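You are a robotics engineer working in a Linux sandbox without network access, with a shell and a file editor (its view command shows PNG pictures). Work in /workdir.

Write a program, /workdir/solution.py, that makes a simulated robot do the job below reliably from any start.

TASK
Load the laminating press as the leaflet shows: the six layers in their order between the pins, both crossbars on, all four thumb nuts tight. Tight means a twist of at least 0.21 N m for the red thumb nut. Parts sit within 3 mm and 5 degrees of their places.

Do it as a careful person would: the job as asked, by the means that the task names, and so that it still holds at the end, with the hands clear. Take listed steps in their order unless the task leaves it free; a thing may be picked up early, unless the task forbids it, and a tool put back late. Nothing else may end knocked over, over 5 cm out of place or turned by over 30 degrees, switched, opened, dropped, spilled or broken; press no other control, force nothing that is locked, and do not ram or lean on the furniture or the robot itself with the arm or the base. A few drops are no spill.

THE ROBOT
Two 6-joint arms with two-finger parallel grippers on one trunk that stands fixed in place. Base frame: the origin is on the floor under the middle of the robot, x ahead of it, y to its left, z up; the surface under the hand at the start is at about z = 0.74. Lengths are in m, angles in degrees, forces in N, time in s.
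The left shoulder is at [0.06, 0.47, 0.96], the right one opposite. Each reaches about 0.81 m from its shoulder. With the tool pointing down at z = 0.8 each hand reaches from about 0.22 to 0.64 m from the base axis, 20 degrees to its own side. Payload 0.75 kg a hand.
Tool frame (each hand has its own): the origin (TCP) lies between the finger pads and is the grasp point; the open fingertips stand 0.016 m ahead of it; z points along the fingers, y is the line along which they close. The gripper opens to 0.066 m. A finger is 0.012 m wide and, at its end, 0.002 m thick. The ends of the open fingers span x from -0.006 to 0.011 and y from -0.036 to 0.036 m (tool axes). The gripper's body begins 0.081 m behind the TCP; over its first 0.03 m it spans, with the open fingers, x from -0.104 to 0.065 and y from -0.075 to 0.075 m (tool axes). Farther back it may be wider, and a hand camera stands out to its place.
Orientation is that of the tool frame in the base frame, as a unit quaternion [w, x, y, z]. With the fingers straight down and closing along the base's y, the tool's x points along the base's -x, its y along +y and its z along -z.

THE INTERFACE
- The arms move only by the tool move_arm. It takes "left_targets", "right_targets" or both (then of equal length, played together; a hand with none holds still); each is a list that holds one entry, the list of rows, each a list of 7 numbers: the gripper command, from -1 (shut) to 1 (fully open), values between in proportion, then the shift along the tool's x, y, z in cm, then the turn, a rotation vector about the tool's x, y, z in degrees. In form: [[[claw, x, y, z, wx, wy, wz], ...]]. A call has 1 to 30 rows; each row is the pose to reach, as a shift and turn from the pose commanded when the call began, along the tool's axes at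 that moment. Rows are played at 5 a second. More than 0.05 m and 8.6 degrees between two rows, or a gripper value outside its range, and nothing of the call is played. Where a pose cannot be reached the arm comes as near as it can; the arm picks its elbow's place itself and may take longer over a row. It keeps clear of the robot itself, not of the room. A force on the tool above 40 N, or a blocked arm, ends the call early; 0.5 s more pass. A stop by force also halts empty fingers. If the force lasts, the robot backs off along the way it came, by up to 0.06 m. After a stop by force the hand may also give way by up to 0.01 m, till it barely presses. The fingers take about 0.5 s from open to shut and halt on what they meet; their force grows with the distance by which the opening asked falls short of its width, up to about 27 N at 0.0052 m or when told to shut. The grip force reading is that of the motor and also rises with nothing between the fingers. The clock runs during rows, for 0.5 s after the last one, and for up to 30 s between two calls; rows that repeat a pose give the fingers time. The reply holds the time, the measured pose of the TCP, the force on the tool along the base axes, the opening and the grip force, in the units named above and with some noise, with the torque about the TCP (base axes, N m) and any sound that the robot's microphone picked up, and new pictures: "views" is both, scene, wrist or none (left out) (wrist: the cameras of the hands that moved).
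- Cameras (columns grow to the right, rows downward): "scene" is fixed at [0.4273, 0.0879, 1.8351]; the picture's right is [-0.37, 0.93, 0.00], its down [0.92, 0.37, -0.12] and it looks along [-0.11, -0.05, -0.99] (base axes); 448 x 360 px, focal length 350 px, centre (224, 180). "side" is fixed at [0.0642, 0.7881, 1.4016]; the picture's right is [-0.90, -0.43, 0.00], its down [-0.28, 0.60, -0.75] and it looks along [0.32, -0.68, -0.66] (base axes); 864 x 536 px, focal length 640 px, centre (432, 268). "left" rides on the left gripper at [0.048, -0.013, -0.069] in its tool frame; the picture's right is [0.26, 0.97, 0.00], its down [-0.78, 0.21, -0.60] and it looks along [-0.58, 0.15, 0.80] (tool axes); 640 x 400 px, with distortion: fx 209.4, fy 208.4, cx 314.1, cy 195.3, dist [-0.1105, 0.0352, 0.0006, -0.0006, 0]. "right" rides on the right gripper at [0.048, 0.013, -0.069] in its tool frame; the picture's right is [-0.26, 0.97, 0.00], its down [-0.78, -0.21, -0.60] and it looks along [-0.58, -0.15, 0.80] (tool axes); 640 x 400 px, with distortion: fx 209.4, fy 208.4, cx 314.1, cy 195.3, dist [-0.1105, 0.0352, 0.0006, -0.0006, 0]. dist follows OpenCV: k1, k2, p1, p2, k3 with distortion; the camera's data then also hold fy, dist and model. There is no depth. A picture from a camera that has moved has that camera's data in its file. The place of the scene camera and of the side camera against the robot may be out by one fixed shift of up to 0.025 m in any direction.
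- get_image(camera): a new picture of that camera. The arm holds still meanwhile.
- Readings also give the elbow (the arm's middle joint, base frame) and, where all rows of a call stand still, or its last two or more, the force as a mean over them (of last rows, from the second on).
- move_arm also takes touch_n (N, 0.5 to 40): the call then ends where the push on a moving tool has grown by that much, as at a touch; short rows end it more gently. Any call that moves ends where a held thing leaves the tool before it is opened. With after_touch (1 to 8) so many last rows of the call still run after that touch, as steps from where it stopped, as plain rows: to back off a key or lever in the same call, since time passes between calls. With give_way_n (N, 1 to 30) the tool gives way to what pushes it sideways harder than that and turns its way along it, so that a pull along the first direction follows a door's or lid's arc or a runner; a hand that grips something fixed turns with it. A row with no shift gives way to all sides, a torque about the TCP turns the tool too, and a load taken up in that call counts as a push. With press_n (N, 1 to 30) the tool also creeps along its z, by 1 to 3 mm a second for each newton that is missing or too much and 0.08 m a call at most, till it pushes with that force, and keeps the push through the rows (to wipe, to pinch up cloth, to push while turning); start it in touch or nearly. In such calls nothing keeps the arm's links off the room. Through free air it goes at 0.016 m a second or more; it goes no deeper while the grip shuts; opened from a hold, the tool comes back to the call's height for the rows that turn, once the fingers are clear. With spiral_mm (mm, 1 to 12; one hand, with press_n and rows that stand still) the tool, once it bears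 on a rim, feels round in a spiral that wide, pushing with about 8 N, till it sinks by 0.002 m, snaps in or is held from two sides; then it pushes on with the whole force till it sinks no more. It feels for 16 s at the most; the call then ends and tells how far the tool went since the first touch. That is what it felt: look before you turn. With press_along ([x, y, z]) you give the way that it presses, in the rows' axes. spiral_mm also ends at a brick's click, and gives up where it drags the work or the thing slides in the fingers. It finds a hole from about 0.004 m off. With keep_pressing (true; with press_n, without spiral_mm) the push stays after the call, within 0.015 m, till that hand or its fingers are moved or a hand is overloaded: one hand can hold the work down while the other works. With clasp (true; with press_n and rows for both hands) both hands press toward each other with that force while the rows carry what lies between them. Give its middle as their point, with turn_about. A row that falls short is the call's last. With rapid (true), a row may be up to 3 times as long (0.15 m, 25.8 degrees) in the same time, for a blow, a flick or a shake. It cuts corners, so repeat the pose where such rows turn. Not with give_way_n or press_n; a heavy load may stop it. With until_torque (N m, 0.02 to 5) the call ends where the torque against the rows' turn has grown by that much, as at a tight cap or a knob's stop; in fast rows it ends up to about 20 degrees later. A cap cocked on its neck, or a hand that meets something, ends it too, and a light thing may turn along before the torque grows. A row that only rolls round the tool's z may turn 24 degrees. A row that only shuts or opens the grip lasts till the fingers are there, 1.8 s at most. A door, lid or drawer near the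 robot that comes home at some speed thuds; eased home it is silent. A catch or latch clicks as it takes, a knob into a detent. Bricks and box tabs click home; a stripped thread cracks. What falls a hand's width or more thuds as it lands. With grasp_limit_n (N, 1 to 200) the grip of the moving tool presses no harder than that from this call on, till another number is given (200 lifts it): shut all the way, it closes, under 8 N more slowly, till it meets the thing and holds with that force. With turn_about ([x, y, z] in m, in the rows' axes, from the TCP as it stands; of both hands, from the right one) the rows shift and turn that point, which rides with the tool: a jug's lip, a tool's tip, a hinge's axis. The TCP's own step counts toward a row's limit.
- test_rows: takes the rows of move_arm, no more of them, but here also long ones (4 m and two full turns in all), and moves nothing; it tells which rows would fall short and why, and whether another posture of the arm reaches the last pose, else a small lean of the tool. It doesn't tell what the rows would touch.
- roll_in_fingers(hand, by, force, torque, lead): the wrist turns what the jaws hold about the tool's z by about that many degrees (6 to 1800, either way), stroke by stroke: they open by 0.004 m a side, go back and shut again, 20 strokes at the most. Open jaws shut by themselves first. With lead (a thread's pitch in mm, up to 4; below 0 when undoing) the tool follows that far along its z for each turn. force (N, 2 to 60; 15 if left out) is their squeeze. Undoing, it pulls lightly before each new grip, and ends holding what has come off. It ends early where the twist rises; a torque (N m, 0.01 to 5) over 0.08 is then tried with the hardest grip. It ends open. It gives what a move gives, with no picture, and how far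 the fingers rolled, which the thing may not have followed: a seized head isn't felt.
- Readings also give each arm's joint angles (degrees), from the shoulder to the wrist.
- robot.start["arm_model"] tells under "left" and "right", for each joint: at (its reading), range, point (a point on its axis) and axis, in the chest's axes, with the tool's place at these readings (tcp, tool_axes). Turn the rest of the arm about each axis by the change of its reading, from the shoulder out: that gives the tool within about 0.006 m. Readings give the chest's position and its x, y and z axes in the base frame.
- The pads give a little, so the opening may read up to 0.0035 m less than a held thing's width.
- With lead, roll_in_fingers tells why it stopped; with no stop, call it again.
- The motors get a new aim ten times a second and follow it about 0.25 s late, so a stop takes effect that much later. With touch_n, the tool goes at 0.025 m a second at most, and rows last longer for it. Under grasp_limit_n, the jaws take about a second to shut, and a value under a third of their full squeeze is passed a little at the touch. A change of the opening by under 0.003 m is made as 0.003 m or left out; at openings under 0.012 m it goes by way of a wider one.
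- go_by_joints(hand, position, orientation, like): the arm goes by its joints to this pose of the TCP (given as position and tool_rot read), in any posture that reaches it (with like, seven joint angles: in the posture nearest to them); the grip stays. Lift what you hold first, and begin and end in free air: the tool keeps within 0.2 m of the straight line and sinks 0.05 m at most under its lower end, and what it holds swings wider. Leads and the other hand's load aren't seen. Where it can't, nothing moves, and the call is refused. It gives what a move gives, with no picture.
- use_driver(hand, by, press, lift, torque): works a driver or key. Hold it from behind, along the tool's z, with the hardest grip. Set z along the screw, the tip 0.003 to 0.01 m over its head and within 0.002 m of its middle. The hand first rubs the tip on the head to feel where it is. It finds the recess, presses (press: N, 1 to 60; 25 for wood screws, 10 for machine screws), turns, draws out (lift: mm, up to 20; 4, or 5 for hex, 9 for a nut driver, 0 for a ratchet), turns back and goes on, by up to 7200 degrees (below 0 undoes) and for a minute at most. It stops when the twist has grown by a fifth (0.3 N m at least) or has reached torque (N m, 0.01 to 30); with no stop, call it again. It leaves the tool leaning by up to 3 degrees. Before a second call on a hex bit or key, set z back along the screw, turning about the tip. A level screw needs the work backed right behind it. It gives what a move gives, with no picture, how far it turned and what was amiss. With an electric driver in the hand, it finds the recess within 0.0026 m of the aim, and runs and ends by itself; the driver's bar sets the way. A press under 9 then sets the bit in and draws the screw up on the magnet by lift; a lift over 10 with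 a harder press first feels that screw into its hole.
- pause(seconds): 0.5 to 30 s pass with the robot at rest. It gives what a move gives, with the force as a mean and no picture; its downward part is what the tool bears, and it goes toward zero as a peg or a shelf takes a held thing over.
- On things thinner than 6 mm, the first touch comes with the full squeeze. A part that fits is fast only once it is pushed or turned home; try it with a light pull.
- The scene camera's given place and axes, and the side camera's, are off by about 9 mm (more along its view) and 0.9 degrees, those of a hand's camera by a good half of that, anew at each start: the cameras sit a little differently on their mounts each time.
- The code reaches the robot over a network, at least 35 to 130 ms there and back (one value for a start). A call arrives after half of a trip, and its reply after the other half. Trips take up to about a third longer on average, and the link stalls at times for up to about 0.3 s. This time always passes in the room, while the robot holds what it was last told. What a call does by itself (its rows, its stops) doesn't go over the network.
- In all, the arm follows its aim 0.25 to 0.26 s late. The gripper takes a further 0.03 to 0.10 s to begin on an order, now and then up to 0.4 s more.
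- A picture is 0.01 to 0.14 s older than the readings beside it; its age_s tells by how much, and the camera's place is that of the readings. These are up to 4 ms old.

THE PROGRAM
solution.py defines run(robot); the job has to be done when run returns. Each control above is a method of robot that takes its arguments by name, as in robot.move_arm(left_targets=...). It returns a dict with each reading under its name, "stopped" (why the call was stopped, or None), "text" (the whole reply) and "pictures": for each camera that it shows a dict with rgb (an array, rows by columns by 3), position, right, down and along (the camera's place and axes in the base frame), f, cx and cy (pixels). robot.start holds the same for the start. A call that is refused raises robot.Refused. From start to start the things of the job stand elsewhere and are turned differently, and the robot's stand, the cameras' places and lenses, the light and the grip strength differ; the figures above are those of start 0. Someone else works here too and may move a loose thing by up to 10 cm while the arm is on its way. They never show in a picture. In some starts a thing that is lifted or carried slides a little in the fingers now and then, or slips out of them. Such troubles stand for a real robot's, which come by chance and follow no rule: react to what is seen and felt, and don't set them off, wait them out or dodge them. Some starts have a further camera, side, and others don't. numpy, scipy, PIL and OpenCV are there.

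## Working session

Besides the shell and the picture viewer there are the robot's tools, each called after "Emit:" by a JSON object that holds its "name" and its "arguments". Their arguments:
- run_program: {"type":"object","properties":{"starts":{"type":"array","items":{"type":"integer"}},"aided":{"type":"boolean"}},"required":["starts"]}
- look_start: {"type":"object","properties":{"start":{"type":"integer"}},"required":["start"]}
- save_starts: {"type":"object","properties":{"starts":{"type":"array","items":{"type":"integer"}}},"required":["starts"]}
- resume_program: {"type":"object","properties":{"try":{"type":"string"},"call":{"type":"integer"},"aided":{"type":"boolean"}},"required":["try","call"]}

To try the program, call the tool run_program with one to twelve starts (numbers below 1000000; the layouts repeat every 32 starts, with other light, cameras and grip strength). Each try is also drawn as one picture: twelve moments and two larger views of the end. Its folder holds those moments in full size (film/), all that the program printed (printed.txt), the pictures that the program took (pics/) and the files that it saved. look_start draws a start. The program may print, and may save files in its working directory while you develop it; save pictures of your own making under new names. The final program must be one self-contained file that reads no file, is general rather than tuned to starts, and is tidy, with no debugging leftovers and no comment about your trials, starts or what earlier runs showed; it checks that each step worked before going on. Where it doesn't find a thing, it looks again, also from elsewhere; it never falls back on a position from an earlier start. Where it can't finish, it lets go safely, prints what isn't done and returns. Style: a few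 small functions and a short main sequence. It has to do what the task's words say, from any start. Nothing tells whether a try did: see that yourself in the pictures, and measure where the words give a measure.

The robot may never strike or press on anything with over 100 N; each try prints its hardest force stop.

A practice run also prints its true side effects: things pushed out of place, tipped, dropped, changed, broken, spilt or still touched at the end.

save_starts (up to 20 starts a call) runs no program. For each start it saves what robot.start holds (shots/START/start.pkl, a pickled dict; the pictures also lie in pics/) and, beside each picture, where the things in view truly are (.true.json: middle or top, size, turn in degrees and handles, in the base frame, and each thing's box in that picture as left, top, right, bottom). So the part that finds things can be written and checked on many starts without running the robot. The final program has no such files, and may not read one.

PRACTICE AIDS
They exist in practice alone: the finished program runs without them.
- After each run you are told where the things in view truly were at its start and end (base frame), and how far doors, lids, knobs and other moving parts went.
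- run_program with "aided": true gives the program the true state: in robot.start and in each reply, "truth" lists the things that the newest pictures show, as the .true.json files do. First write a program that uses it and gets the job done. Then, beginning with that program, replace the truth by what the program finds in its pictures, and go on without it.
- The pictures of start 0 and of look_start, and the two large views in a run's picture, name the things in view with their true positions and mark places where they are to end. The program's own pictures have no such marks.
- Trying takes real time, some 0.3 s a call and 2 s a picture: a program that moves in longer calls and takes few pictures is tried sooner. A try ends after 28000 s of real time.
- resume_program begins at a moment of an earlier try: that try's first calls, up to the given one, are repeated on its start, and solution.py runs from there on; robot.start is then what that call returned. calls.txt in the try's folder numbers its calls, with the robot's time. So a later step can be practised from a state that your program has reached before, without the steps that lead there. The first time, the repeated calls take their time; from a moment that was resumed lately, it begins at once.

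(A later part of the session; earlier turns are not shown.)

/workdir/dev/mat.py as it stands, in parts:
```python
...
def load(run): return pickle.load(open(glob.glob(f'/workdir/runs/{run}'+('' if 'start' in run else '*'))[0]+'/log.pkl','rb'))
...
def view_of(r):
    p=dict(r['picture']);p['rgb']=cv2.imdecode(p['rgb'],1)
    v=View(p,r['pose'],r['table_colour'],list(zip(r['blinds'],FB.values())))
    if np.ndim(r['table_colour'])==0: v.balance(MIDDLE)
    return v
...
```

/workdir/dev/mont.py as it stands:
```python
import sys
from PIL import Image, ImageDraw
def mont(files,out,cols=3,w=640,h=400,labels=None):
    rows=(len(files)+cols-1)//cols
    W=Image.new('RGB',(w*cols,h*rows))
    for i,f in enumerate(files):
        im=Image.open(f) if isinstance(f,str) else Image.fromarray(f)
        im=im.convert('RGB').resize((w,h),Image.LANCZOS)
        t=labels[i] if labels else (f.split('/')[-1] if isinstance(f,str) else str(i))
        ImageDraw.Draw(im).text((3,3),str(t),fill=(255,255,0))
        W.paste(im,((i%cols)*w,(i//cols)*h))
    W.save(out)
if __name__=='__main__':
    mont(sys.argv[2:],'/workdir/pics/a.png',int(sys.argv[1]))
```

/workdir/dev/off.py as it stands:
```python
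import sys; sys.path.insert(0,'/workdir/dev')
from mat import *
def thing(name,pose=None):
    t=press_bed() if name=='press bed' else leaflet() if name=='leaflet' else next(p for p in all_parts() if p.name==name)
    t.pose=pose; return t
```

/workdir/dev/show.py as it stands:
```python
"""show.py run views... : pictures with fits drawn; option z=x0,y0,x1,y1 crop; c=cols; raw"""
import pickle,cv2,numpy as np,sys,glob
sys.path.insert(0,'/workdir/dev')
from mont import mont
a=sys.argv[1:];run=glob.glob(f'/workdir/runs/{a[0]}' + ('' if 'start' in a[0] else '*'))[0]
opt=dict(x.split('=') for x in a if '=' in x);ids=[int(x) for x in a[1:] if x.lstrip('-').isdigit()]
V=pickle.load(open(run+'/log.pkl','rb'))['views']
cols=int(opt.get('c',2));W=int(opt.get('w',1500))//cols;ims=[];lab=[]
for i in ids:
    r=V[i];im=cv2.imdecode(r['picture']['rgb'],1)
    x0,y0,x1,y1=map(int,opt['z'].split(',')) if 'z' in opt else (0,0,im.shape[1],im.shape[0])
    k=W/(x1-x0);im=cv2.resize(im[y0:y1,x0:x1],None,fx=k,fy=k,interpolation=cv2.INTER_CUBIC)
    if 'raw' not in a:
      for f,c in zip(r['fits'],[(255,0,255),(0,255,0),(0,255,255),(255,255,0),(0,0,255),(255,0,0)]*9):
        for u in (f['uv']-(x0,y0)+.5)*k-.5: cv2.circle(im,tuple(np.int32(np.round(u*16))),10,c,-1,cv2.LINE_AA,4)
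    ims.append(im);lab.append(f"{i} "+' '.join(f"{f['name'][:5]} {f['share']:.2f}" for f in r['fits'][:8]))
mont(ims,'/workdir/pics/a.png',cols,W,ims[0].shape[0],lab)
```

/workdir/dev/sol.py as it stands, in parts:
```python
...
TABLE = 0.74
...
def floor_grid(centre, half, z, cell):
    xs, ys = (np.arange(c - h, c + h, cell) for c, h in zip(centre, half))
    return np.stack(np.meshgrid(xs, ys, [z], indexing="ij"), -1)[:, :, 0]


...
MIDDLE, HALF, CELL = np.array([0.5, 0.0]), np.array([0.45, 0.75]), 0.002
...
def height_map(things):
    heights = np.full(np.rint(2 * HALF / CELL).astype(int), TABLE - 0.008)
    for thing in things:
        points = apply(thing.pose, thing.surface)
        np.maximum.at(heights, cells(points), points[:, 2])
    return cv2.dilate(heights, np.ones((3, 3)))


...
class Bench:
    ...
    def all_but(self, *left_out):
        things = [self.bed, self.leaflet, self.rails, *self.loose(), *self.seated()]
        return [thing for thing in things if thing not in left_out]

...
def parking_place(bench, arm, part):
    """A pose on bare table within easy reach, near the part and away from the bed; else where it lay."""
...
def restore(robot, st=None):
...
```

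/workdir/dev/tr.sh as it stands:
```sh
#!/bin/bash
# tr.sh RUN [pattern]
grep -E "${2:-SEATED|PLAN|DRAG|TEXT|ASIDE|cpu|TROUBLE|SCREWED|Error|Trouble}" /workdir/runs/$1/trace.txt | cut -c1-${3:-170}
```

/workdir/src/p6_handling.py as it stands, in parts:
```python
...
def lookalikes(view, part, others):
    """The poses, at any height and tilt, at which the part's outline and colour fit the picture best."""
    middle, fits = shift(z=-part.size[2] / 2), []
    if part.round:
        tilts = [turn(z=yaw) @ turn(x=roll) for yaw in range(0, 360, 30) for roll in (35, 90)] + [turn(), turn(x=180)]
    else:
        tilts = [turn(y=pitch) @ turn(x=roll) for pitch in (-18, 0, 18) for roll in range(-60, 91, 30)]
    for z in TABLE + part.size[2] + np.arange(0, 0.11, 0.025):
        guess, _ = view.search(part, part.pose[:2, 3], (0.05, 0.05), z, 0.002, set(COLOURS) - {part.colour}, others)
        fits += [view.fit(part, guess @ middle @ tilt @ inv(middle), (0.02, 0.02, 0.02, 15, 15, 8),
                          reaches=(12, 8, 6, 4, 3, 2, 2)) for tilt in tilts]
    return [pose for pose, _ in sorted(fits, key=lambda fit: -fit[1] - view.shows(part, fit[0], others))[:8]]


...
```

Emit:
{"name": "run_program", "arguments": {"starts": [111,114,86,264,268,225,231,202,238,240,213,247], "aided": true}}

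```text
start 111: the program ran to its end; ended at 591 s after 215 calls; force stops 0; side effects: none; picture: runs/036_start111/film.png
truly, at the start (base frame, m): press bed middle [0.377, 0.037, 0.8], turned -80.0 degrees; cork pad middle [0.423, 0.311, 0.756], turned -104.0 degrees; green backing strip middle [0.261, -0.265, 0.763], turned -81.0 degrees; plywood core middle [0.234, 0.091, 0.747], turned -92.0 degrees; white laminate strip middle [0.268, 0.35, 0.755], turned -104.0 degrees; cork pad middle [0.424, -0.238, 0.756], turned -81.0 degrees; black caul middle [0.322, -0.347, 0.761], turned -70.0 degrees; beech crossbar middle [0.545, 0.131, 0.749], turned -90.0 degrees; beech crossbar middle [0.519, -0.04, 0.749], turned -90.0 degrees; red thumb nut middle [0.53, 0.381, 0.749], turned 80.0 degrees; red thumb nut middle [0.525, 0.274, 0.749], turned -110.0 degrees; red thumb nut middle [0.528, -0.192, 0.749], turned -18.0 degrees; red thumb nut middle [0.625, -0.172, 0.749], turned -170.0 degrees; batten rest middle [0.346, 0.331, 0.747], turned -104.0 degrees; batten rest middle [0.345, -0.251, 0.747], turned -81.0 degrees; leaflet middle [0.733, 0.111, 0.873], turned -72.0 degrees
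truly, at the end (base frame, m): press bed middle [0.32, 0.03, 0.8], turned -63.0 degrees; cork pad middle [0.32, 0.031, 0.772], turned -63.0 degrees; green backing strip middle [0.259, -0.265, 0.755], turned -81.0 degrees; plywood core middle [0.334, 0.49, 0.747], turned -30.0 degrees; white laminate strip middle [0.268, 0.35, 0.755], turned -104.0 degrees; cork pad middle [0.424, -0.238, 0.756], turned -81.0 degrees; black caul middle [0.404, -0.488, 0.749], turned 30.0 degrees; beech crossbar middle [0.545, 0.131, 0.749], turned -90.0 degrees; beech crossbar middle [0.519, -0.04, 0.749], turned -90.0 degrees; red thumb nut middle [0.53, 0.381, 0.749], turned 80.0 degrees; red thumb nut middle [0.525, 0.274, 0.749], turned -110.0 degrees; red thumb nut middle [0.528, -0.192, 0.749], turned -18.0 degrees; red thumb nut middle [0.625, -0.172, 0.749], turned -170.0 degrees; batten rest middle [0.345, -0.251, 0.747], turned -81.0 degrees
KeyError: 'deep black'

start 114: the program ran to its end; ended at 1067 s after 415 calls; force stops 0; side effects: none; picture: runs/036_start114/film.png
truly, at the start (base frame, m): press bed middle [0.449, 0.076, 0.8], turned -84.0 degrees; cork pad middle [0.486, 0.379, 0.756], turned -90.0 degrees; green backing strip middle [0.297, -0.228, 0.761], turned -85.0 degrees; plywood core middle [0.352, 0.455, 0.763], turned -99.0 degrees; white laminate strip middle [0.326, 0.38, 0.755], turned -90.0 degrees; cork pad middle [0.462, -0.213, 0.756], turned -85.0 degrees; black caul middle [0.264, -0.08, 0.758], turned -87.0 degrees; beech crossbar middle [0.576, 0.178, 0.749], turned -94.0 degrees; beech crossbar middle [0.577, 0.015, 0.749], turned -89.0 degrees; red thumb nut middle [0.562, 0.379, 0.749], turned -85.0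 degrees; red thumb nut middle [0.576, 0.293, 0.749], turned -78.0 degrees; red thumb nut middle [0.587, -0.125, 0.749], turned 147.0 degrees; red thumb nut middle [0.594, -0.224, 0.749], turned -91.0 degrees; batten rest middle [0.406, 0.379, 0.747], turned -90.0 degrees; batten rest middle [0.382, -0.22, 0.747], turned -85.0 degrees; leaflet middle [0.743, 0.184, 0.873], turned -80.0 degrees
truly, at the end (base frame, m): press bed middle [0.382, -0.008, 0.8], turned -83.0 degrees; cork pad middle [0.382, -0.007, 0.772], turned -82.0 degrees; green backing strip middle [0.381, -0.008, 0.776], turned -83.0 degrees; plywood core middle [0.381, -0.007, 0.784], turned -82.0 degrees; white laminate strip middle [0.382, -0.008, 0.793], turned -82.0 degrees; cork pad middle [0.382, -0.008, 0.796], turned -82.0 degrees; black caul middle [0.274, -0.045, 0.749], turned 95.0 degrees; beech crossbar middle [0.576, 0.178, 0.749], turned -94.0 degrees; beech crossbar middle [0.577, 0.015, 0.749], turned -89.0 degrees; red thumb nut middle [0.562, 0.379, 0.749], turned -85.0 degrees; red thumb nut middle [0.576, 0.293, 0.749], turned -78.0 degrees; red thumb nut middle [0.587, -0.125, 0.749], turned 147.0 degrees; red thumb nut middle [0.594, -0.224, 0.749], turned -91.0 degrees; batten rest middle [0.382, -0.22, 0.747], turned -85.0 degrees
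KeyError: 'deep black'

start 86: the program ran to its end; ended at 202 s after 64 calls; force stops 0; side effects: none; picture: runs/036_start86/film.png
truly, at the start (base frame, m): press bed middle [0.355, 0.112, 0.8], turned -120.0 degrees; cork pad middle [0.416, 0.416, 0.756], turned -87.0 degrees; green backing strip middle [0.271, -0.227, 0.755], turned -69.0 degrees; plywood core middle [0.322, 0.433, 0.761], turned -77.0 degrees; white laminate strip middle [0.257, 0.407, 0.755], turned -87.0 degrees; cork pad middle [0.425, -0.168, 0.756], turned -69.0 degrees; black caul middle [0.3, -0.226, 0.765], turned -137.0 degrees; beech crossbar middle [0.532, 0.175, 0.749], turned -81.0 degrees; beech crossbar middle [0.535, 0.003, 0.749], turned -89.0 degrees; red thumb nut middle [0.509, 0.401, 0.749], turned -66.0 degrees; red thumb nut middle [0.52, 0.327, 0.749], turned -73.0 degrees; red thumb nut middle [0.629, -0.116, 0.749], turned 159.0 degrees; red thumb nut middle [0.561, -0.3, 0.749], turned 104.0 degrees; batten rest middle [0.35, -0.196, 0.747], turned -69.0 degrees; batten rest middle [0.336, 0.412, 0.747], turned -87.0 degrees; leaflet middle [0.673, 0.19, 0.873], turned -91.0 degrees
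truly, at the end (base frame, m): press bed middle [0.355, 0.112, 0.8], turned -120.0 degrees; cork pad middle [0.363, 0.125, 0.794], turned -120.0 degrees; green backing strip middle [0.271, -0.227, 0.755], turned -69.0 degrees; plywood core middle [0.322, 0.433, 0.761], turned -77.0 degrees; white laminate strip middle [0.257, 0.407, 0.755], turned -87.0 degrees; cork pad middle [0.425, -0.168, 0.756], turned -69.0 degrees; black caul middle [0.3, -0.226, 0.765], turned -137.0 degrees; beech crossbar middle [0.532, 0.175, 0.749], turned -81.0 degrees; beech crossbar middle [0.535, 0.003, 0.749], turned -89.0 degrees; red thumb nut middle [0.509, 0.401, 0.749], turned -66.0 degrees; red thumb nut middle [0.52, 0.327, 0.749], turned -73.0 degrees; red thumb nut middle [0.629, -0.116, 0.749], turned 159.0 degrees; red thumb nut middle [0.561, -0.3, 0.749], turned 104.0 degrees; leaflet middle [0.673, 0.19, 0.873], turned -91.0 degrees; batten rest middle [0.336, 0.412, 0.747], turned -87.0 degrees; batten rest middle [0.35, -0.196, 0.747], turned -69.0 degrees
KeyError: 'deep black'

start 264: the program ran to its end; ended at 1998 s after 961 calls; force stops 0; side effects: none; picture: runs/036_start264/film.png
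truly, at the start (base frame, m): press bed middle [0.391, -0.003, 0.8], turned -82.0 degrees; cork pad middle [0.478, 0.324, 0.756], turned -78.0 degrees; green backing strip middle [0.304, -0.312, 0.755], turned -88.0 degrees; plywood core middle [0.335, 0.299, 0.763], turned -122.0 degrees; white laminate strip middle [0.321, 0.291, 0.755], turned -78.0 degrees; cork pad middle [0.469, -0.306, 0.756], turned -88.0 degrees; black caul middle [0.356, -0.338, 0.764], turned -58.0 degrees; beech crossbar middle [0.542, 0.093, 0.749], turned 112.0 degrees; beech crossbar middle [0.555, -0.1, 0.749], turned -116.0 degrees; red thumb nut middle [0.639, 0.25, 0.749], turned 160.0 degrees; red thumb nut middle [0.617, 0.187, 0.749], turned -75.0 degrees; red thumb nut middle [0.614, -0.244, 0.749], turned 32.0 degrees; red thumb nut middle [0.563, -0.338, 0.749], turned 136.0 degrees; batten rest middle [0.399, 0.308, 0.747], turned -78.0 degrees; batten rest middle [0.389, -0.309, 0.747], turned -88.0 degrees
truly, at the end (base frame, m): press bed middle [0.316, 0.076, 0.8], turned -80.0 degrees; cork pad middle [0.315, 0.075, 0.772], turned -79.0 degrees; green backing strip middle [0.316, 0.076, 0.776], turned -79.0 degrees; plywood core middle [0.315, 0.075, 0.784], turned -79.0 degrees; white laminate strip middle [0.315, 0.075, 0.793], turned -79.0 degrees; cork pad middle [0.315, 0.075, 0.796], turned -79.0 degrees; black caul middle [0.315, 0.075, 0.808], turned 101.0 degrees; beech crossbar middle [0.305, 0.13, 0.826], turned 10.0 degrees; beech crossbar middle [0.326, 0.021, 0.826], turned 10.0 degrees; red thumb nut middle [0.355, 0.139, 0.844], turned -108.0 degrees; red thumb nut middle [0.375, 0.031, 0.844], turned -13.0 degrees; red thumb nut middle [0.256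, 0.121, 0.843], turned -115.0 degrees; red thumb nut middle [0.276, 0.012, 0.843], turned -102.0 degrees
The press is loaded and its four thumb nuts are tight.

start 268: the program ran to its end; ended at 1756 s after 828 calls; force stops 0; side effects: none; picture: runs/036_start268/film.png
truly, at the start (base frame, m): press bed middle [0.393, -0.017, 0.8], turned -99.0 degrees; cork pad middle [0.478, 0.3, 0.756], turned -79.0 degrees; green backing strip middle [0.311, -0.316, 0.755], turned -91.0 degrees; plywood core middle [0.351, 0.334, 0.763], turned -54.0 degrees; white laminate strip middle [0.321, 0.268, 0.755], turned -79.0 degrees; cork pad middle [0.476, -0.32, 0.756], turned -91.0 degrees; black caul middle [0.36, -0.344, 0.764], turned -67.0 degrees; beech crossbar middle [0.626, 0.062, 0.749], turned -94.0 degrees; beech crossbar middle [0.551, -0.014, 0.749], turned 112.0 degrees; red thumb nut middle [0.652, 0.282, 0.749], turned 12.0 degrees; red thumb nut middle [0.576, 0.257, 0.749], turned -67.0 degrees; red thumb nut middle [0.575, -0.129, 0.749], turned -129.0 degrees; red thumb nut middle [0.621, -0.299, 0.749], turned 86.0 degrees; batten rest middle [0.399, 0.284, 0.747], turned -79.0 degrees; batten rest middle [0.396, -0.318, 0.747], turned -91.0 degrees
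truly, at the end (base frame, m): press bed middle [0.358, 0.004, 0.8], turned -89.0 degrees; cork pad middle [0.358, 0.004, 0.796], turned -89.0 degrees; green backing strip middle [0.359, 0.004, 0.776], turned -89.0 degrees; plywood core middle [0.358, 0.003, 0.784], turned -89.0 degrees; white laminate strip middle [0.358, 0.004, 0.793], turned -89.0 degrees; cork pad middle [0.358, 0.004, 0.772], turned -89.0 degrees; black caul middle [0.358, 0.003, 0.808], turned 91.0 degrees; beech crossbar middle [0.359, 0.059, 0.826], turned 180.0 degrees; beech crossbar middle [0.359, -0.052, 0.826], turned -179.0 degrees; red thumb nut middle [0.408, 0.06, 0.844], turned -145.0 degrees; red thumb nut middle [0.308, 0.058, 0.844], turned 26.0 degrees; red thumb nut middle [0.409, -0.05, 0.844], turned 165.0 degrees; red thumb nut middle [0.309, -0.052, 0.844], turned -128.0 degrees
The press is loaded and its four thumb nuts are tight.

start 225: the program ran to its end; ended at 888 s after 349 calls; force stops 0; side effects: none; picture: runs/036_start225/film.png
truly, at the start (base frame, m): press bed middle [0.441, 0.056, 0.8], turned -178.0 degrees; cork pad middle [0.519, 0.265, 0.756], turned -105.0 degrees; green backing strip middle [0.361, -0.165, 0.755], turned -90.0 degrees; plywood core middle [0.47, 0.359, 0.76], turned -100.0 degrees; white laminate strip middle [0.364, 0.305, 0.755], turned -105.0 degrees; cork pad middle [0.526, -0.165, 0.756], turned -90.0 degrees; black caul middle [0.413, -0.161, 0.763], turned -90.0 degrees; beech crossbar middle [0.679, 0.166, 0.749], turned -87.0 degrees; beech crossbar middle [0.613, 0.15, 0.749], turned -93.0 degrees; red thumb nut middle [0.678, 0.363, 0.749], turned -63.0 degrees; red thumb nut middle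 [0.608, 0.343, 0.749], turned -104.0 degrees; red thumb nut middle [0.615, -0.077, 0.749], turned 126.0 degrees; red thumb nut middle [0.529, -0.305, 0.749], turned 89.0 degrees; batten rest middle [0.441, 0.285, 0.747], turned -105.0 degrees; batten rest middle [0.446, -0.165, 0.747], turned -90.0 degrees
truly, at the end (base frame, m): press bed middle [0.427, 0.03, 0.8], turned -180.0 degrees; cork pad middle [0.427, 0.031, 0.772], turned -180.0 degrees; green backing strip middle [0.344, -0.184, 0.755], turned -90.0 degrees; plywood core middle [0.47, 0.362, 0.76], turned -99.0 degrees; white laminate strip middle [0.364, 0.305, 0.755], turned -105.0 degrees; cork pad middle [0.526, -0.165, 0.756], turned -90.0 degrees; black caul middle [0.415, -0.173, 0.763], turned -90.0 degrees; beech crossbar middle [0.679, 0.166, 0.749], turned -87.0 degrees; beech crossbar middle [0.613, 0.15, 0.749], turned -93.0 degrees; red thumb nut middle [0.678, 0.363, 0.749], turned -63.0 degrees; red thumb nut middle [0.608, 0.343, 0.749], turned -104.0 degrees; red thumb nut middle [0.615, -0.077, 0.749], turned 126.0 degrees; red thumb nut middle [0.529, -0.305, 0.749], turned 89.0 degrees; batten rest middle [0.446, -0.165, 0.747], turned -90.0 degrees
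KeyError: 'deep black'

start 231: the program ran to its end; ended at 2076 s after 944 calls; force stops 0; side effects: none; picture: runs/036_start231/film.png
truly, at the start (base frame, m): press bed middle [0.399, -0.076, 0.8], turned 177.0 degrees; cork pad middle [0.474, 0.305, 0.756], turned -95.0 degrees; green backing strip middle [0.303, -0.283, 0.755], turned -90.0 degrees; plywood core middle [0.278, 0.18, 0.757], turned 77.0 degrees; white laminate strip middle [0.315, 0.319, 0.761], turned -95.0 degrees; cork pad middle [0.468, -0.284, 0.756], turned -90.0 degrees; black caul middle [0.318, -0.285, 0.765], turned -135.0 degrees; beech crossbar middle [0.605, 0.027, 0.749], turned -81.0 degrees; beech crossbar middle [0.574, -0.146, 0.749], turned 94.0 degrees; red thumb nut middle [0.584, 0.265, 0.749], turned -142.0 degrees; red thumb nut middle [0.515, 0.16, 0.749], turned -90.0 degrees; red thumb nut middle [0.655, -0.217, 0.749], turned 72.0 degrees; red thumb nut middle [0.679, -0.308, 0.749], turned 167.0 degrees; batten rest middle [0.388, -0.284, 0.747], turned -90.0 degrees; batten rest middle [0.394, 0.312, 0.747], turned -95.0 degrees
truly, at the end (base frame, m): press bed middle [0.372, -0.008, 0.8], turned -179.0 degrees; cork pad middle [0.372, -0.008, 0.772], turned 1.0 degrees; green backing strip middle [0.372, -0.008, 0.776], turned -179.0 degrees; plywood core middle [0.372, -0.008, 0.784], turned -179.0 degrees; white laminate strip middle [0.373, -0.007, 0.793], turned 1.0 degrees; cork pad middle [0.373, -0.008, 0.796], turned -179.0 degrees; black caul middle [0.373, -0.008, 0.808], turned -179.0 degrees; beech crossbar middle [0.428, -0.007, 0.826], turned -89.0 degrees; beech crossbar middle [0.318, -0.008, 0.826],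 turned 91.0 degrees; red thumb nut middle [0.427, 0.043, 0.844], turned -139.0 degrees; red thumb nut middle [0.317, 0.042, 0.844], turned 64.0 degrees; red thumb nut middle [0.428, -0.057, 0.843], turned 97.0 degrees; red thumb nut middle [0.318, -0.058, 0.843], turned 147.0 degrees
The press is loaded and its four thumb nuts are tight.

start 202: the program ran to its end; ended at 1913 s after 883 calls; force stops 0; side effects: none; picture: runs/036_start202/film.png
truly, at the start (base frame, m): press bed middle [0.401, 0.07, 0.8], turned 80.0 degrees; cork pad middle [0.526, 0.355, 0.756], turned -91.0 degrees; green backing strip middle [0.359, -0.259, 0.755], turned -79.0 degrees; plywood core middle [0.394, 0.361, 0.763], turned -129.0 degrees; white laminate strip middle [0.366, 0.357, 0.755], turned -91.0 degrees; cork pad middle [0.521, -0.228, 0.756], turned -79.0 degrees; black caul middle [0.415, -0.261, 0.764], turned -107.0 degrees; beech crossbar middle [0.544, 0.117, 0.749], turned -96.0 degrees; beech crossbar middle [0.574, -0.039, 0.749], turned -112.0 degrees; red thumb nut middle [0.693, 0.376, 0.749], turned -63.0 degrees; red thumb nut middle [0.678, 0.289, 0.749], turned 3.0 degrees; red thumb nut middle [0.667, -0.102, 0.749], turned -82.0 degrees; red thumb nut middle [0.641, -0.2, 0.749], turned -102.0 degrees; batten rest middle [0.443, -0.243, 0.747], turned -79.0 degrees; batten rest middle [0.446, 0.356, 0.747], turned -91.0 degrees
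truly, at the end (base frame, m): press bed middle [0.371, -0.003, 0.8], turned 92.0 degrees; cork pad middle [0.371, -0.004, 0.772], turned -89.0 degrees; green backing strip middle [0.371, -0.003, 0.776], turned -89.0 degrees; plywood core middle [0.372, -0.004, 0.784], turned 92.0 degrees; white laminate strip middle [0.371, -0.004, 0.793], turned -89.0 degrees; cork pad middle [0.371, -0.004, 0.796], turned -89.0 degrees; black caul middle [0.371, -0.004, 0.808], turned -88.0 degrees; beech crossbar middle [0.371, 0.051, 0.826], turned 2.0 degrees; beech crossbar middle [0.373, -0.058, 0.826], turned -178.0 degrees; red thumb nut middle [0.32, 0.05, 0.843], turned 67.0 degrees; red thumb nut middle [0.42, 0.053, 0.844], turned 171.0 degrees; red thumb nut middle [0.423, -0.057, 0.844], turned -90.0 degrees; red thumb nut middle [0.323, -0.06, 0.843], turned -72.0 degrees
The press is loaded and its four thumb nuts are tight.

start 238: the program ran to its end; ended at 643 s after 251 calls; force stops 0; side effects: none; picture: runs/036_start238/film.png
truly, at the start (base frame, m): press bed middle [0.401, -0.012, 0.8], turned -173.0 degrees; cork pad middle [0.47, 0.271, 0.756], turned -97.0 degrees; green backing strip middle [0.312, -0.24, 0.755], turned -90.0 degrees; plywood core middle [0.341, 0.373, 0.763], turned -19.0 degrees; white laminate strip middle [0.312, 0.292, 0.755], turned -97.0 degrees; cork pad middle [0.477, -0.241, 0.756], turned -90.0 degrees; black caul middle [0.349, -0.231, 0.765], turned 62.0 degrees; beech crossbar middle [0.575, 0.14, 0.749], turned -90.0 degrees; beech crossbar middle [0.582, -0.041, 0.749], turned -92.0 degrees; red thumb nut middle [0.694, 0.411, 0.749], turned -13.0 degrees; red thumb nut middle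 [0.576, 0.291, 0.749], turned 103.0 degrees; red thumb nut middle [0.57, -0.181, 0.749], turned -66.0 degrees; red thumb nut middle [0.631, -0.24, 0.749], turned -111.0 degrees; batten rest middle [0.391, 0.281, 0.747], turned -97.0 degrees; batten rest middle [0.397, -0.241, 0.747], turned -90.0 degrees; leaflet middle [0.747, 0.031, 0.873], turned -101.0 degrees
truly, at the end (base frame, m): press bed middle [0.381, -0.002, 0.8], turned -175.0 degrees; cork pad middle [0.38, -0.001, 0.772], turned 5.0 degrees; green backing strip middle [0.381, -0.002, 0.776], turned -175.0 degrees; plywood core middle [0.38, -0.002, 0.784], turned 5.0 degrees; white laminate strip middle [0.381, -0.001, 0.793], turned 5.0 degrees; cork pad middle [0.478, -0.241, 0.756], turned -90.0 degrees; black caul middle [0.365, -0.407, 0.749], turned 0.0 degrees; beech crossbar middle [0.575, 0.14, 0.749], turned -90.0 degrees; beech crossbar middle [0.582, -0.041, 0.749], turned -92.0 degrees; red thumb nut middle [0.694, 0.411, 0.749], turned -13.0 degrees; red thumb nut middle [0.576, 0.291, 0.749], turned 103.0 degrees; red thumb nut middle [0.57, -0.181, 0.749], turned -66.0 degrees; red thumb nut middle [0.631, -0.24, 0.749], turned -111.0 degrees; batten rest middle [0.397, -0.241, 0.747], turned -90.0 degrees; leaflet middle [0.747, 0.031, 0.873], turned -101.0 degrees
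KeyError: 'deep black'

start 240: the program ran to its end; ended at 2711 s after 1197 calls; force stops 0; side effects: none; picture: runs/036_start240/film.png
truly, at the start (base frame, m): press bed middle [0.455, -0.056, 0.8], turned 97.0 degrees; cork pad middle [0.53, 0.226, 0.756], turned -94.0 degrees; green backing strip middle [0.378, -0.359, 0.755], turned -82.0 degrees; plywood core middle [0.442, 0.27, 0.762], turned 103.0 degrees; white laminate strip middle [0.37, 0.238, 0.755], turned -94.0 degrees; cork pad middle [0.542, -0.335, 0.756], turned -82.0 degrees; black caul middle [0.402, -0.43, 0.765], turned 60.0 degrees; beech crossbar middle [0.619, 0.036, 0.749], turned -79.0 degrees; beech crossbar middle [0.615, -0.134, 0.749], turned 64.0 degrees; red thumb nut middle [0.689, 0.186, 0.749], turned -65.0 degrees; red thumb nut middle [0.618, 0.197, 0.749], turned -87.0 degrees; red thumb nut middle [0.632, -0.255, 0.749], turned -82.0 degrees; red thumb nut middle [0.625, -0.38, 0.749], turned -75.0 degrees; batten rest middle [0.45, 0.232, 0.747], turned -94.0 degrees; batten rest middle [0.462, -0.347, 0.747], turned -82.0 degrees
truly, at the end (base frame, m): press bed middle [0.361, -0.001, 0.8], turned 90.0 degrees; cork pad middle [0.362, -0.002, 0.796], turned -91.0 degrees; green backing strip middle [0.362, -0.002, 0.776], turned -90.0 degrees; plywood core middle [0.361, -0.001, 0.784], turned 89.0 degrees; white laminate strip middle [0.362, -0.001, 0.793], turned -90.0 degrees; cork pad middle [0.361, -0.002, 0.772], turned -91.0 degrees; black caul middle [0.362, -0.002, 0.808], turned 89.0 degrees; beech crossbar middle [0.363, 0.054, 0.826], turned -1.0 degrees; beech crossbar middle [0.361, -0.057, 0.826], turned 180.0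 degrees; red thumb nut middle [0.412, 0.053, 0.844], turned -132.0 degrees; red thumb nut middle [0.312, 0.054, 0.844], turned 72.0 degrees; red thumb nut middle [0.411, -0.057, 0.844], turned -166.0 degrees; red thumb nut middle [0.311, -0.056, 0.844], turned 124.0 degrees
The press is loaded and its four thumb nuts are tight.

start 213: the program ran to its end; ended at 266 s after 92 calls; force stops 0; side effects: none; picture: runs/036_start213/film.png
truly, at the start (base frame, m): press bed middle [0.38, -0.06, 0.8], turned -73.0 degrees; cork pad middle [0.468, 0.224, 0.756], turned -87.0 degrees; green backing strip middle [0.305, -0.373, 0.755], turned -86.0 degrees; plywood core middle [0.296, 0.228, 0.763], turned -86.0 degrees; white laminate strip middle [0.308, 0.215, 0.755], turned -87.0 degrees; cork pad middle [0.47, -0.361, 0.756], turned -86.0 degrees; black caul middle [0.291, -0.446, 0.765], turned -80.0 degrees; beech crossbar middle [0.581, 0.05, 0.749], turned 73.0 degrees; beech crossbar middle [0.56, -0.144, 0.749], turned -81.0 degrees; red thumb nut middle [0.631, 0.239, 0.749], turned -88.0 degrees; red thumb nut middle [0.554, 0.198, 0.749], turned 178.0 degrees; red thumb nut middle [0.589, -0.258, 0.749], turned -16.0 degrees; red thumb nut middle [0.582, -0.358, 0.749], turned -67.0 degrees; batten rest middle [0.388, 0.22, 0.747], turned -87.0 degrees; batten rest middle [0.39, -0.367, 0.747], turned -86.0 degrees
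truly, at the end (base frame, m): press bed middle [0.38, -0.06, 0.8], turned -73.0 degrees; cork pad middle [0.468, 0.224, 0.756], turned -87.0 degrees; green backing strip middle [0.305, -0.373, 0.755], turned -86.0 degrees; plywood core middle [0.296, 0.228, 0.763], turned -86.0 degrees; white laminate strip middle [0.308, 0.215, 0.755], turned -87.0 degrees; cork pad middle [0.38, -0.06, 0.772], turned -73.0 degrees; black caul middle [0.29, -0.446, 0.765], turned -79.0 degrees; beech crossbar middle [0.581, 0.05, 0.749], turned 73.0 degrees; beech crossbar middle [0.56, -0.144, 0.749], turned -81.0 degrees; red thumb nut middle [0.631, 0.239, 0.749], turned -88.0 degrees; red thumb nut middle [0.554, 0.198, 0.749], turned 178.0 degrees; red thumb nut middle [0.589, -0.258, 0.749], turned -16.0 degrees; red thumb nut middle [0.582, -0.358, 0.749], turned -67.0 degrees; batten rest middle [0.39, -0.367, 0.747], turned -86.0 degrees
KeyError: 'deep black'

start 247: the program ran to its end; ended at 1789 s after 829 calls; force stops 0; side effects: none; picture: runs/036_start247/film.png
truly, at the start (base frame, m): press bed middle [0.423, 0.003, 0.8], turned -99.0 degrees; cork pad middle [0.475, 0.287, 0.756], turned -85.0 degrees; green backing strip middle [0.327, -0.278, 0.755], turned -104.0 degrees; plywood core middle [0.317, 0.303, 0.763], turned 52.0 degrees; white laminate strip middle [0.316, 0.273, 0.755], turned -85.0 degrees; cork pad middle [0.487, -0.318, 0.756], turned -104.0 degrees; black caul middle [0.341, -0.258, 0.765], turned -118.0 degrees; beech crossbar middle [0.584, 0.097, 0.749], turned -90.0 degrees; beech crossbar middle [0.576, -0.096, 0.749], turned -86.0 degrees; red thumb nut middle [0.558, 0.344, 0.749], turned -97.0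 degrees; red thumb nut middle [0.578, 0.264, 0.749], turned -71.0 degrees; red thumb nut middle [0.596, -0.212, 0.749], turned -91.0 degrees; red thumb nut middle [0.655, -0.298, 0.749], turned -66.0 degrees; batten rest middle [0.409, -0.299, 0.747], turned -104.0 degrees; batten rest middle [0.395, 0.28, 0.747], turned -85.0 degrees
truly, at the end (base frame, m): press bed middle [0.337, -0.069, 0.8], turned -99.0 degrees; cork pad middle [0.337, -0.069, 0.772], turned -99.0 degrees; green backing strip middle [0.337, -0.068, 0.776], turned -99.0 degrees; plywood core middle [0.337, -0.069, 0.784], turned -99.0 degrees; white laminate strip middle [0.337, -0.069, 0.793], turned -99.0 degrees; cork pad middle [0.338, -0.068, 0.796], turned -99.0 degrees; black caul middle [0.337, -0.068, 0.808], turned -99.0 degrees; beech crossbar middle [0.346, -0.015, 0.826], turned -10.0 degrees; beech crossbar middle [0.328, -0.124, 0.826], turned -9.0 degrees; red thumb nut middle [0.297, -0.007, 0.844], turned 24.0 degrees; red thumb nut middle [0.279, -0.115, 0.844], turned 137.0 degrees; red thumb nut middle [0.378, -0.131, 0.843], turned 99.0 degrees; red thumb nut middle [0.396, -0.023, 0.843], turned 171.0 degrees
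The press is loaded and its four thumb nuts are tight.
```

```bash
cd /workdir; for s in 111 114 86 238 213; do echo == $s; grep -vE "^ |Traceback|Key|^$" runs/036_start$s/trace.txt | tail -n 10 | head -9 | cut -c1-250; done; echo == 225; dev/tr.sh 036_start225 "PLAN|ASIDE|DRAG|TROUBLE|TEXT|SLIDE" 200
```

```text
== 111
179 v38:   at [0.0575 0.83 0.76 -0.18 0.32 0.0208]
190 v39:   measure green backing strip <0.2445 -0.2800 0.7692 y99.0 t0.0> 0.836 <0.2457 -0.2763 0.7549 y99.5 t0.2> 0.988 <0.2457 -0.2767 0.7552 y99.6 t1.0> 0.994 [([0.261, -0.265, 0.755], -81.0, 0)]
190 v39: PLAN green backing strip right 0.285 0.561 0.569 <0.0114 0.0000 0.0100 y180.0 t0.0> None
194 v40:   near [0.65 0.94 0.30 0.0001 -0.001 -0.0345] 0.988 [([0.261, -0.265, 0.755], -81.0, 0)]
198 v40:   at [-0.54 -0.60 0.10 -0.26 -0.16 -0.0801]
201 v40:   TEXT move_arm stopped in row 7 (right hand): the held thing left the tool; the commanded pose is now the measured one
201 v40: TROUBLE the right arm was stopped on its way
207 v41: scene bed <0.3036 0.0192 0.7733 y117.1 t0.0> 0.46 0.965
207 v41: scene green backing strip <0.2430 -0.2750 0.7560 y99.0 t0.0> 0.848
== 114
392 v85: PLAN black caul right 0.474 0.567 0 <0.0030 0.0000 0.0060 y180.0 t0.0> None
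396 v86:   near [0.38 0.65 6.36 -0.27 0.37 -2.44] 0.862 [([0.274, -0.045, 0.749], 95.0, 0)]
398 v87:   near [0.30 0.53 2.04 -0.10 0.17 -0.0898] 0.822 [([0.274, -0.045, 0.749], 95.0, 0)]
399 v87:   at [-0.79 1.02 0.89 -0.37 0.0623 -0.20]
400 v87: TROUBLE the fingers missed the black caul
407 v88: scene bed <0.3869 -0.0204 0.7708 y97.7 t0.0> 0.346 0.909
407 v88: scene black caul <0.2760 -0.0560 0.7720 y93.0 t0.0> 0.612
407 v88: scene crossbar <0.5780 0.1650 0.7580 y87.0 t0.0> 0.268
407 v88: scene crossbar <0.5810 0.0030 0.7580 y90.0 t0.0> 0.235
== 86
42 v15:   measure cork pad <0.3970 0.4240 0.7590 y93.0 t0.0> 0.746 <0.3954 0.4230 0.7579 y94.4 t0.3> 0.975 <0.3954 0.4227 0.7578 y94.4 t0.8> 0.978 [([0.416, 0.416, 0.756], -87.0, 0)]
42 v15: PLAN cork pad left 0.364 0.466 0 <-0.0030 0.0000 0.0070 y-0.0 t0.0> None
46 v16:   near [-2.01 0.21 -0.17 0.0006 0.0076 -0.23] 1 [([0.416, 0.416, 0.756], -87.0, 0)]
47 v16:   at [0.18 0.99 0.27 0.0239 -0.0852 0.23]
51 v17:   watch [0.27 -0.0801 0.0508 0.25 0.11 -0.0558] 0.966 0.0493
52 v17:   TEXT move_arm stopped in row 13 (left hand): the held thing left the tool; the commanded pose is now the measured one
52 v17: TROUBLE the left arm was stopped on its way
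56 v18: scene bed <0.3385 0.1170 0.7715 y60.8 t0.0> 0.187 0.93
56 v18: scene cork pad <0.3420 0.1360 0.7590 y63.0 t0.0> 0.906
== 238
224 v54: SEATED white laminate strip [0.32 -0.36 -0.41 -0.013 0.015 -0.0046] 0.974 0.853 [([0.381, -0.001, 0.793], 5.0, 0)]
230 v55:   measure cork pad <0.4818 -0.2320 0.7584 y90.0 t0.0> 0.754 <0.4823 -0.2309 0.7578 y89.8 t0.3> 0.997 <0.4823 -0.2307 0.7578 y89.8 t0.7> 0.997 [([0.477, -0.241, 0.756], -90.0, 0)]
230 v55: PLAN cork pad right 0.479 0.57 0 <0.0030 0.0000 0.0070 y180.0 t0.0> None
234 v56:   near [2.23 0.89 0.34 0. -0.009 0.0741] 0.995 [([0.477, -0.241, 0.756], -90.0, 0)]
236 v56:   at [-0.26 -0.52 -1.10 -0.0855 0.15 0.0144]
239 v56:   TEXT move_arm heard: thud | stopped in row 10 (right hand): the held thing left the tool; the commanded pose is now the measured one
239 v56: TROUBLE the right arm was stopped on its way
243 v57: scene bed <0.3851 0.0089 0.7715 y4.9 t0.0> 0.231 0.866
243 v57: scene cork pad <0.4830 -0.2300 0.7590 y90.0 t0.0> 0.756
== 213
75 v24:   at [-0.53 1.09 -0.20 -0.10 -0.11 -0.11]
77 v24:   TEXT move_arm stopped in row 5 (right hand): the held thing left the tool; the commanded pose is now the measured one
77 v24: TROUBLE the right arm was stopped on its way
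83 v25: scene bed <0.3599 -0.0865 0.7716 y107.5 t0.0> 0.42 0.887
83 v25: scene white laminate strip <0.2850 0.1870 0.7560 y93.0 t0.0> 0.0366
83 v25: scene black caul <0.2730 -0.4790 0.7720 y102.0 t0.0> 0.853
85 v26:   measure black caul <0.2740 -0.4740 0.7720 y102.0 t0.0> 0.852 <0.2730 -0.4728 0.7738 y101.1 t0.4> 0.995 <0.2730 -0.4729 0.7739 y101.1 t0.5> 0.995 [([0.29, -0.446, 0.765], -79.0, 0)]
85 v26:   measure green backing strip <0.2902 -0.3982 0.7554 y96.0 t0.0> 0.562 <0.2881 -0.3991 0.7553 y94.3 t0.3> 0.973 <0.2880 -0.3985 0.7554 y94.1 t1.3> 0.984 [([0.305, -0.373, 0.755], -86.0, 0)]
85 v26: PLAN green backing strip right 0.272 0.525 black caul
== 225
37 v13: TROUBLE the right hand's camera does not make out the press bed
61 v22: PLAN cork pad left 0.505 0.564 5.05 <-0.0354 0.0000 0.0055 y180.0 t18.0> None
100 v30: DRAGGED left [-0.012 -0.0208 0.] <0.4643 0.0343 0.7705 y2.8 t0.1> <0.4534 0.0171 0.7705 y1.4 t0.0> 1.22
118 v32: DRAGGED left [-0.0016 -0.0058 0.] <0.4534 0.0171 0.7705 y1.4 t0.0> <0.4548 0.0143 0.7705 y0.1 t0.0> 1.22
137 v34: DRAGGED right [-0.0042 -0.0042 0.] <0.4548 0.0143 0.7705 y0.1 t0.0> <0.4489 0.0101 0.7705 y0.3 t0.0> 1.21
140 v35: PLAN green backing strip right 0.424 0.616 None
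142 v36: ASIDE green backing strip right <0.3853 -0.1860 0.7540 y90.3 t0.1>
142 v36: ASIDE green backing strip left <0.4420 0.4760 0.7420 y30.0 t0.0>
144 v37: ASIDE black caul right <0.4344 -0.1795 0.7788 y90.4 t0.2> 0 <0.0030 0.0000 0.0060 y180.0 t0.0>
163 v40: PLAN green backing strip right 0.423 0.616 None
165 v41: ASIDE green backing strip right <0.3852 -0.1863 0.7551 y90.3 t0.1>
165 v41: ASIDE green backing strip left <0.4420 0.4760 0.7420 y30.0 t0.0>
167 v42: ASIDE black caul right <0.4345 -0.1926 0.7721 y90.4 t0.6> 0 <0.0030 0.0000 0.0060 y180.0 t0.0>
183 v44: PLAN green backing strip right 0.419 0.616 None
185 v45: ASIDE green backing strip right <0.3789 -0.1860 0.7536 y90.2 t0.4>
185 v45: ASIDE green backing strip left <0.4420 0.4760 0.7420 y30.0 t0.0>
187 v46: ASIDE black caul right <0.4357 -0.1918 0.7710 y90.0 t0.2> 0 <0.0030 0.0000 0.0060 y180.0 t0.0>
203 v48: PLAN green backing strip right 0.419 0.616 None
205 v49: ASIDE green backing strip right <0.3786 -0.1861 0.7545 y90.0 t0.6>
205 v49: ASIDE green backing strip left <0.4420 0.4760 0.7420 y30.0 t0.0>
207 v50: ASIDE black caul right <0.4358 -0.1926 0.7713 y89.9 t0.0> 0 <0.0030 0.0000 0.0060 y180.0 t0.0>
223 v52: PLAN green backing strip right 0.419 0.616 None
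225 v53: ASIDE green backing strip right <0.3788 -0.1862 0.7538 y90.1 t0.4>
225 v53: ASIDE green backing strip left <0.4420 0.4760 0.7420 y30.0 t0.0>
227 v54: ASIDE black caul right <0.4364 -0.1937 0.7710 y90.1 t0.1> 0 <0.0030 0.0000 0.0060 y180.0 t0.0>
241 v55: TROUBLE the green backing strip cannot be brought to the press
248 v57: PLAN green backing strip right 0.419 0.616 None
250 v58: ASIDE green backing strip right <0.3788 -0.1858 0.7539 y90.1 t0.4>
250 v58: ASIDE green backing strip left <0.4420 0.4760 0.7420 y30.0 t0.0>
252 v59: ASIDE black caul right <0.4371 -0.1933 0.7713 y89.9 t0.1> 0 <0.0030 0.0000 0.0060 y180.0 t0.0>
268 v61: PLAN green backing strip right 0.42 0.616 None
270 v62: ASIDE green backing strip right <0.3786 -0.1861 0.7540 y90.1 t0.4>
270 v62: ASIDE green backing strip left <0.4420 0.4760 0.7420 y30.0 t0.0>
272 v63: ASIDE black caul right <0.4379 -0.1943 0.7712 y89.7 t0.0> 0 <0.0030 0.0000 0.0060 y180.0 t0.0>
288 v65: PLAN green backing strip right 0.419 0.616 None
290 v66: ASIDE green backing strip right <0.3789 -0.1857 0.7537 y90.3 t0.2>
290 v66: ASIDE green backing strip left <0.4420 0.4760 0.7420 y30.0 t0.0>
292 v67: ASIDE black caul right <0.4383 -0.1937 0.7716 y89.5 t0.0> 0 <0.0030 0.0000 0.0060 y180.0 t0.0>
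308 v69: PLAN green backing strip right 0.419 0.616 None
310 v70: ASIDE green backing strip right <0.3788 -0.1862 0.7536 y90.2 t0.2>
310 v70: ASIDE green backing strip left <0.4420 0.4760 0.7420 y30.0 t0.0>
312 v71: ASIDE black caul right <0.4388 -0.1939 0.7710 y89.8 t0.0> 0 <0.0030 0.0000 0.0060 y180.0 t0.0>
328 v73: PLAN green backing strip right 0.42 0.616 None
330 v74: ASIDE green backing strip right <0.3788 -0.1860 0.7541 y90.2 t0.3>
330 v74: ASIDE green backing strip left <0.4420 0.4760 0.7420 y30.0 t0.0>
330 v74: SLIDE green backing strip <0.3788 -0.1829 0.7700 y-89.8 t0.3> [-0.015 -0.026 0.]
337 v74: TROUBLE the green backing strip cannot be brought to the press
```

```bash
cd /workdir && sed -i 's/set(COLOURS) - {part.colour}, others)/BACKDROPS - {part.colour}, others)/' src/p6_handling.py && cat > dev/t.py <<'E'
import sys; sys.path.insert(0,'/workdir/dev')
from off import *
for run,c in (('036_start225',144),('036_start225',167),('028_start114',202)):
    L=load(run);b=restore(None,L['states'][c]);arm=b.arms[1];p=b.parts[5];p.home=None
    print(parking_place(b,arm,p))
    im=np.dstack([b.bare,b.smooth,height_map(b.all_but(p))>TABLE]).astype(np.uint8)*255
    pts=floor_grid(MIDDLE,HALF,0,CELL)
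    for a in b.arms:
        r=norm((pts-a.shoulder-a.base[:3,3])[...,:2],axis=-1);im[(abs(r-.27)<.002)|(abs(r-.55)<.002)|(abs(pts[...,0]-.3)<.002)]=(255,0,0)
    ims=globals().get('ims',[])+[im[::-1,::-1].copy()]
    if c!=144: ims.append(view_of([v for v in L['views'] if v['pose'][2,3]>1.5 and v['call']<c][-1]).picture['rgb'])
mont(ims[1:],'pics/a.png',2,700,450)
E
python3 dev/t.py; grep -E "calib|bias" runs/036_start225/trace.txt | cut -c1-150 | sed -n 8,22p
```

```text
None
None
None
27 v8: calib right 0.51 [-0.0244 0.031 0.0101 3.26 -2.05 3.61]
29 v9: calib right 0.26 [0.0703 0.0256 0.0247 -1.52 -2.61 -7.59]
31 v10: calib right 0.45 [-0.0223 0.0426 -0.0002 4.02 -0.73 3.14]
33 v11: calib right 0.28 [0.0134 0.0374 -0.0103 2.40 -4.35 0.86]
35 v12: calib right 0.77 [-0.0219 0.0404 0.0119 1.95 0.89 1.49]
37 v13: calib right 0.85 [-0.0011 -0.0007 -0.0055 -0.36 -2.03 0.54]
37 v13: bias [-0.68 0.16 0.0384 0.29 2.55 0.79] [0.0274 -0.0181 0.0001] [-0.0004 0. 0. 0.0414 0.30 0.23] [np.float64(0.99), np.float64(0.95), np.float
44 v15: calib right 0.85 [-0.001 0.0003 -0.0007 -0.0942 0.20 0.0277]
46 v16: calib right 0.92 [-0.0004 -0.0003 0.0007 -0.10 -0.24 -0.0716]
48 v17: calib right 0.88 [0.0001 0.0007 -0.0013 0.27 0.0549 0.0018]
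50 v18: calib right 0.83 [-0.0013 -0.0009 0.0009 -0.0683 0.25 0.0752]
52 v19: calib right 0.78 [0.0002 -0.0002 0.004 0.14 1.13 0.0605]
54 v20: calib right 0.89 [0.001 0.0001 0. 0.0848 -0.21 -0.0808]
54 v20: bias [-0.0282 0.11 -0.29 0.26 2.85 1.53] [0.0322 -0.0218 -0.0016] [-0.0001 -0.0001 -0.0001 0.0265 0.0816 0.0685] [np.float64(1.0), np.float64(
```

View /workdir/pics/a.png

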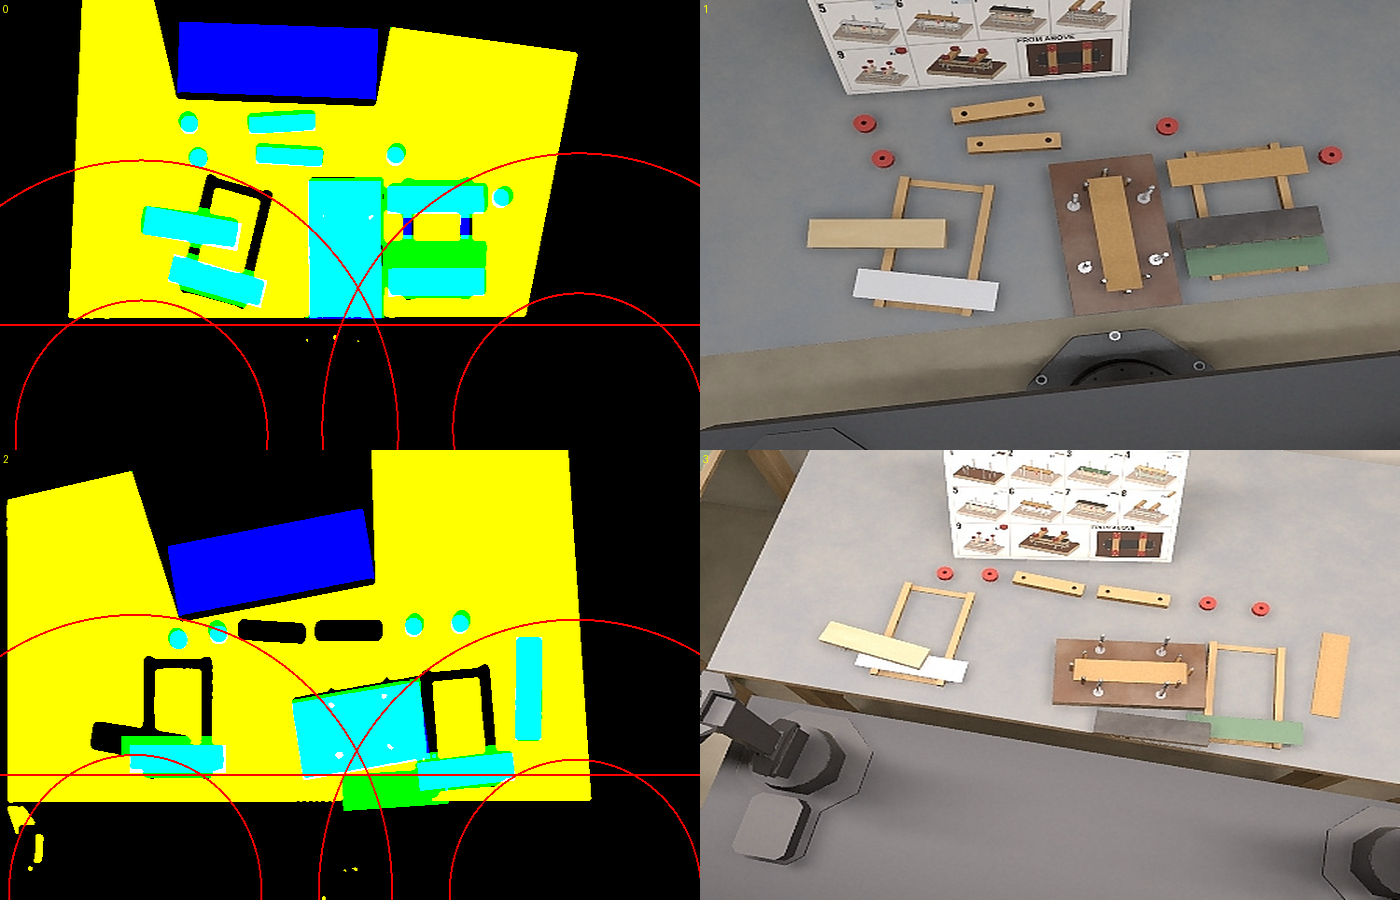

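```bash
cd /workdir && grep -E "^39[0-9] " runs/036_start114/trace.txt | cut -c1-260; python3 dev/show.py 036_start114 85 86 87 88 c=2 w=1400
```

```text
390 v84:   bed [-1.58 -1.16 -0.98 0.0701 -0.20 -0.0421] 0.866
390 v84: SEATED cork pad [-0.45 -0.10 -0.22 -0.0486 0.0403 0.17] 0.788 0.946 [([0.382, -0.008, 0.796], -82.0, 0)]
392 v85:   measure black caul <0.2760 -0.0602 0.7930 y96.0 t0.0> 0.558 <0.2761 -0.0581 0.7905 y96.0 t0.9> 0.588 <0.2753 -0.0623 0.7943 y93.8 t13.2> 0.919 [([0.274, -0.045, 0.749], 95.0, 0)]
392 v85: PLAN black caul right 0.474 0.567 0 <0.0030 0.0000 0.0060 y180.0 t0.0> None
396 v86:   near [0.38 0.65 6.36 -0.27 0.37 -2.44] 0.862 [([0.274, -0.045, 0.749], 95.0, 0)]
398 v87:   near [0.30 0.53 2.04 -0.10 0.17 -0.0898] 0.822 [([0.274, -0.045, 0.749], 95.0, 0)]
399 v87:   at [-0.79 1.02 0.89 -0.37 0.0623 -0.20]
```

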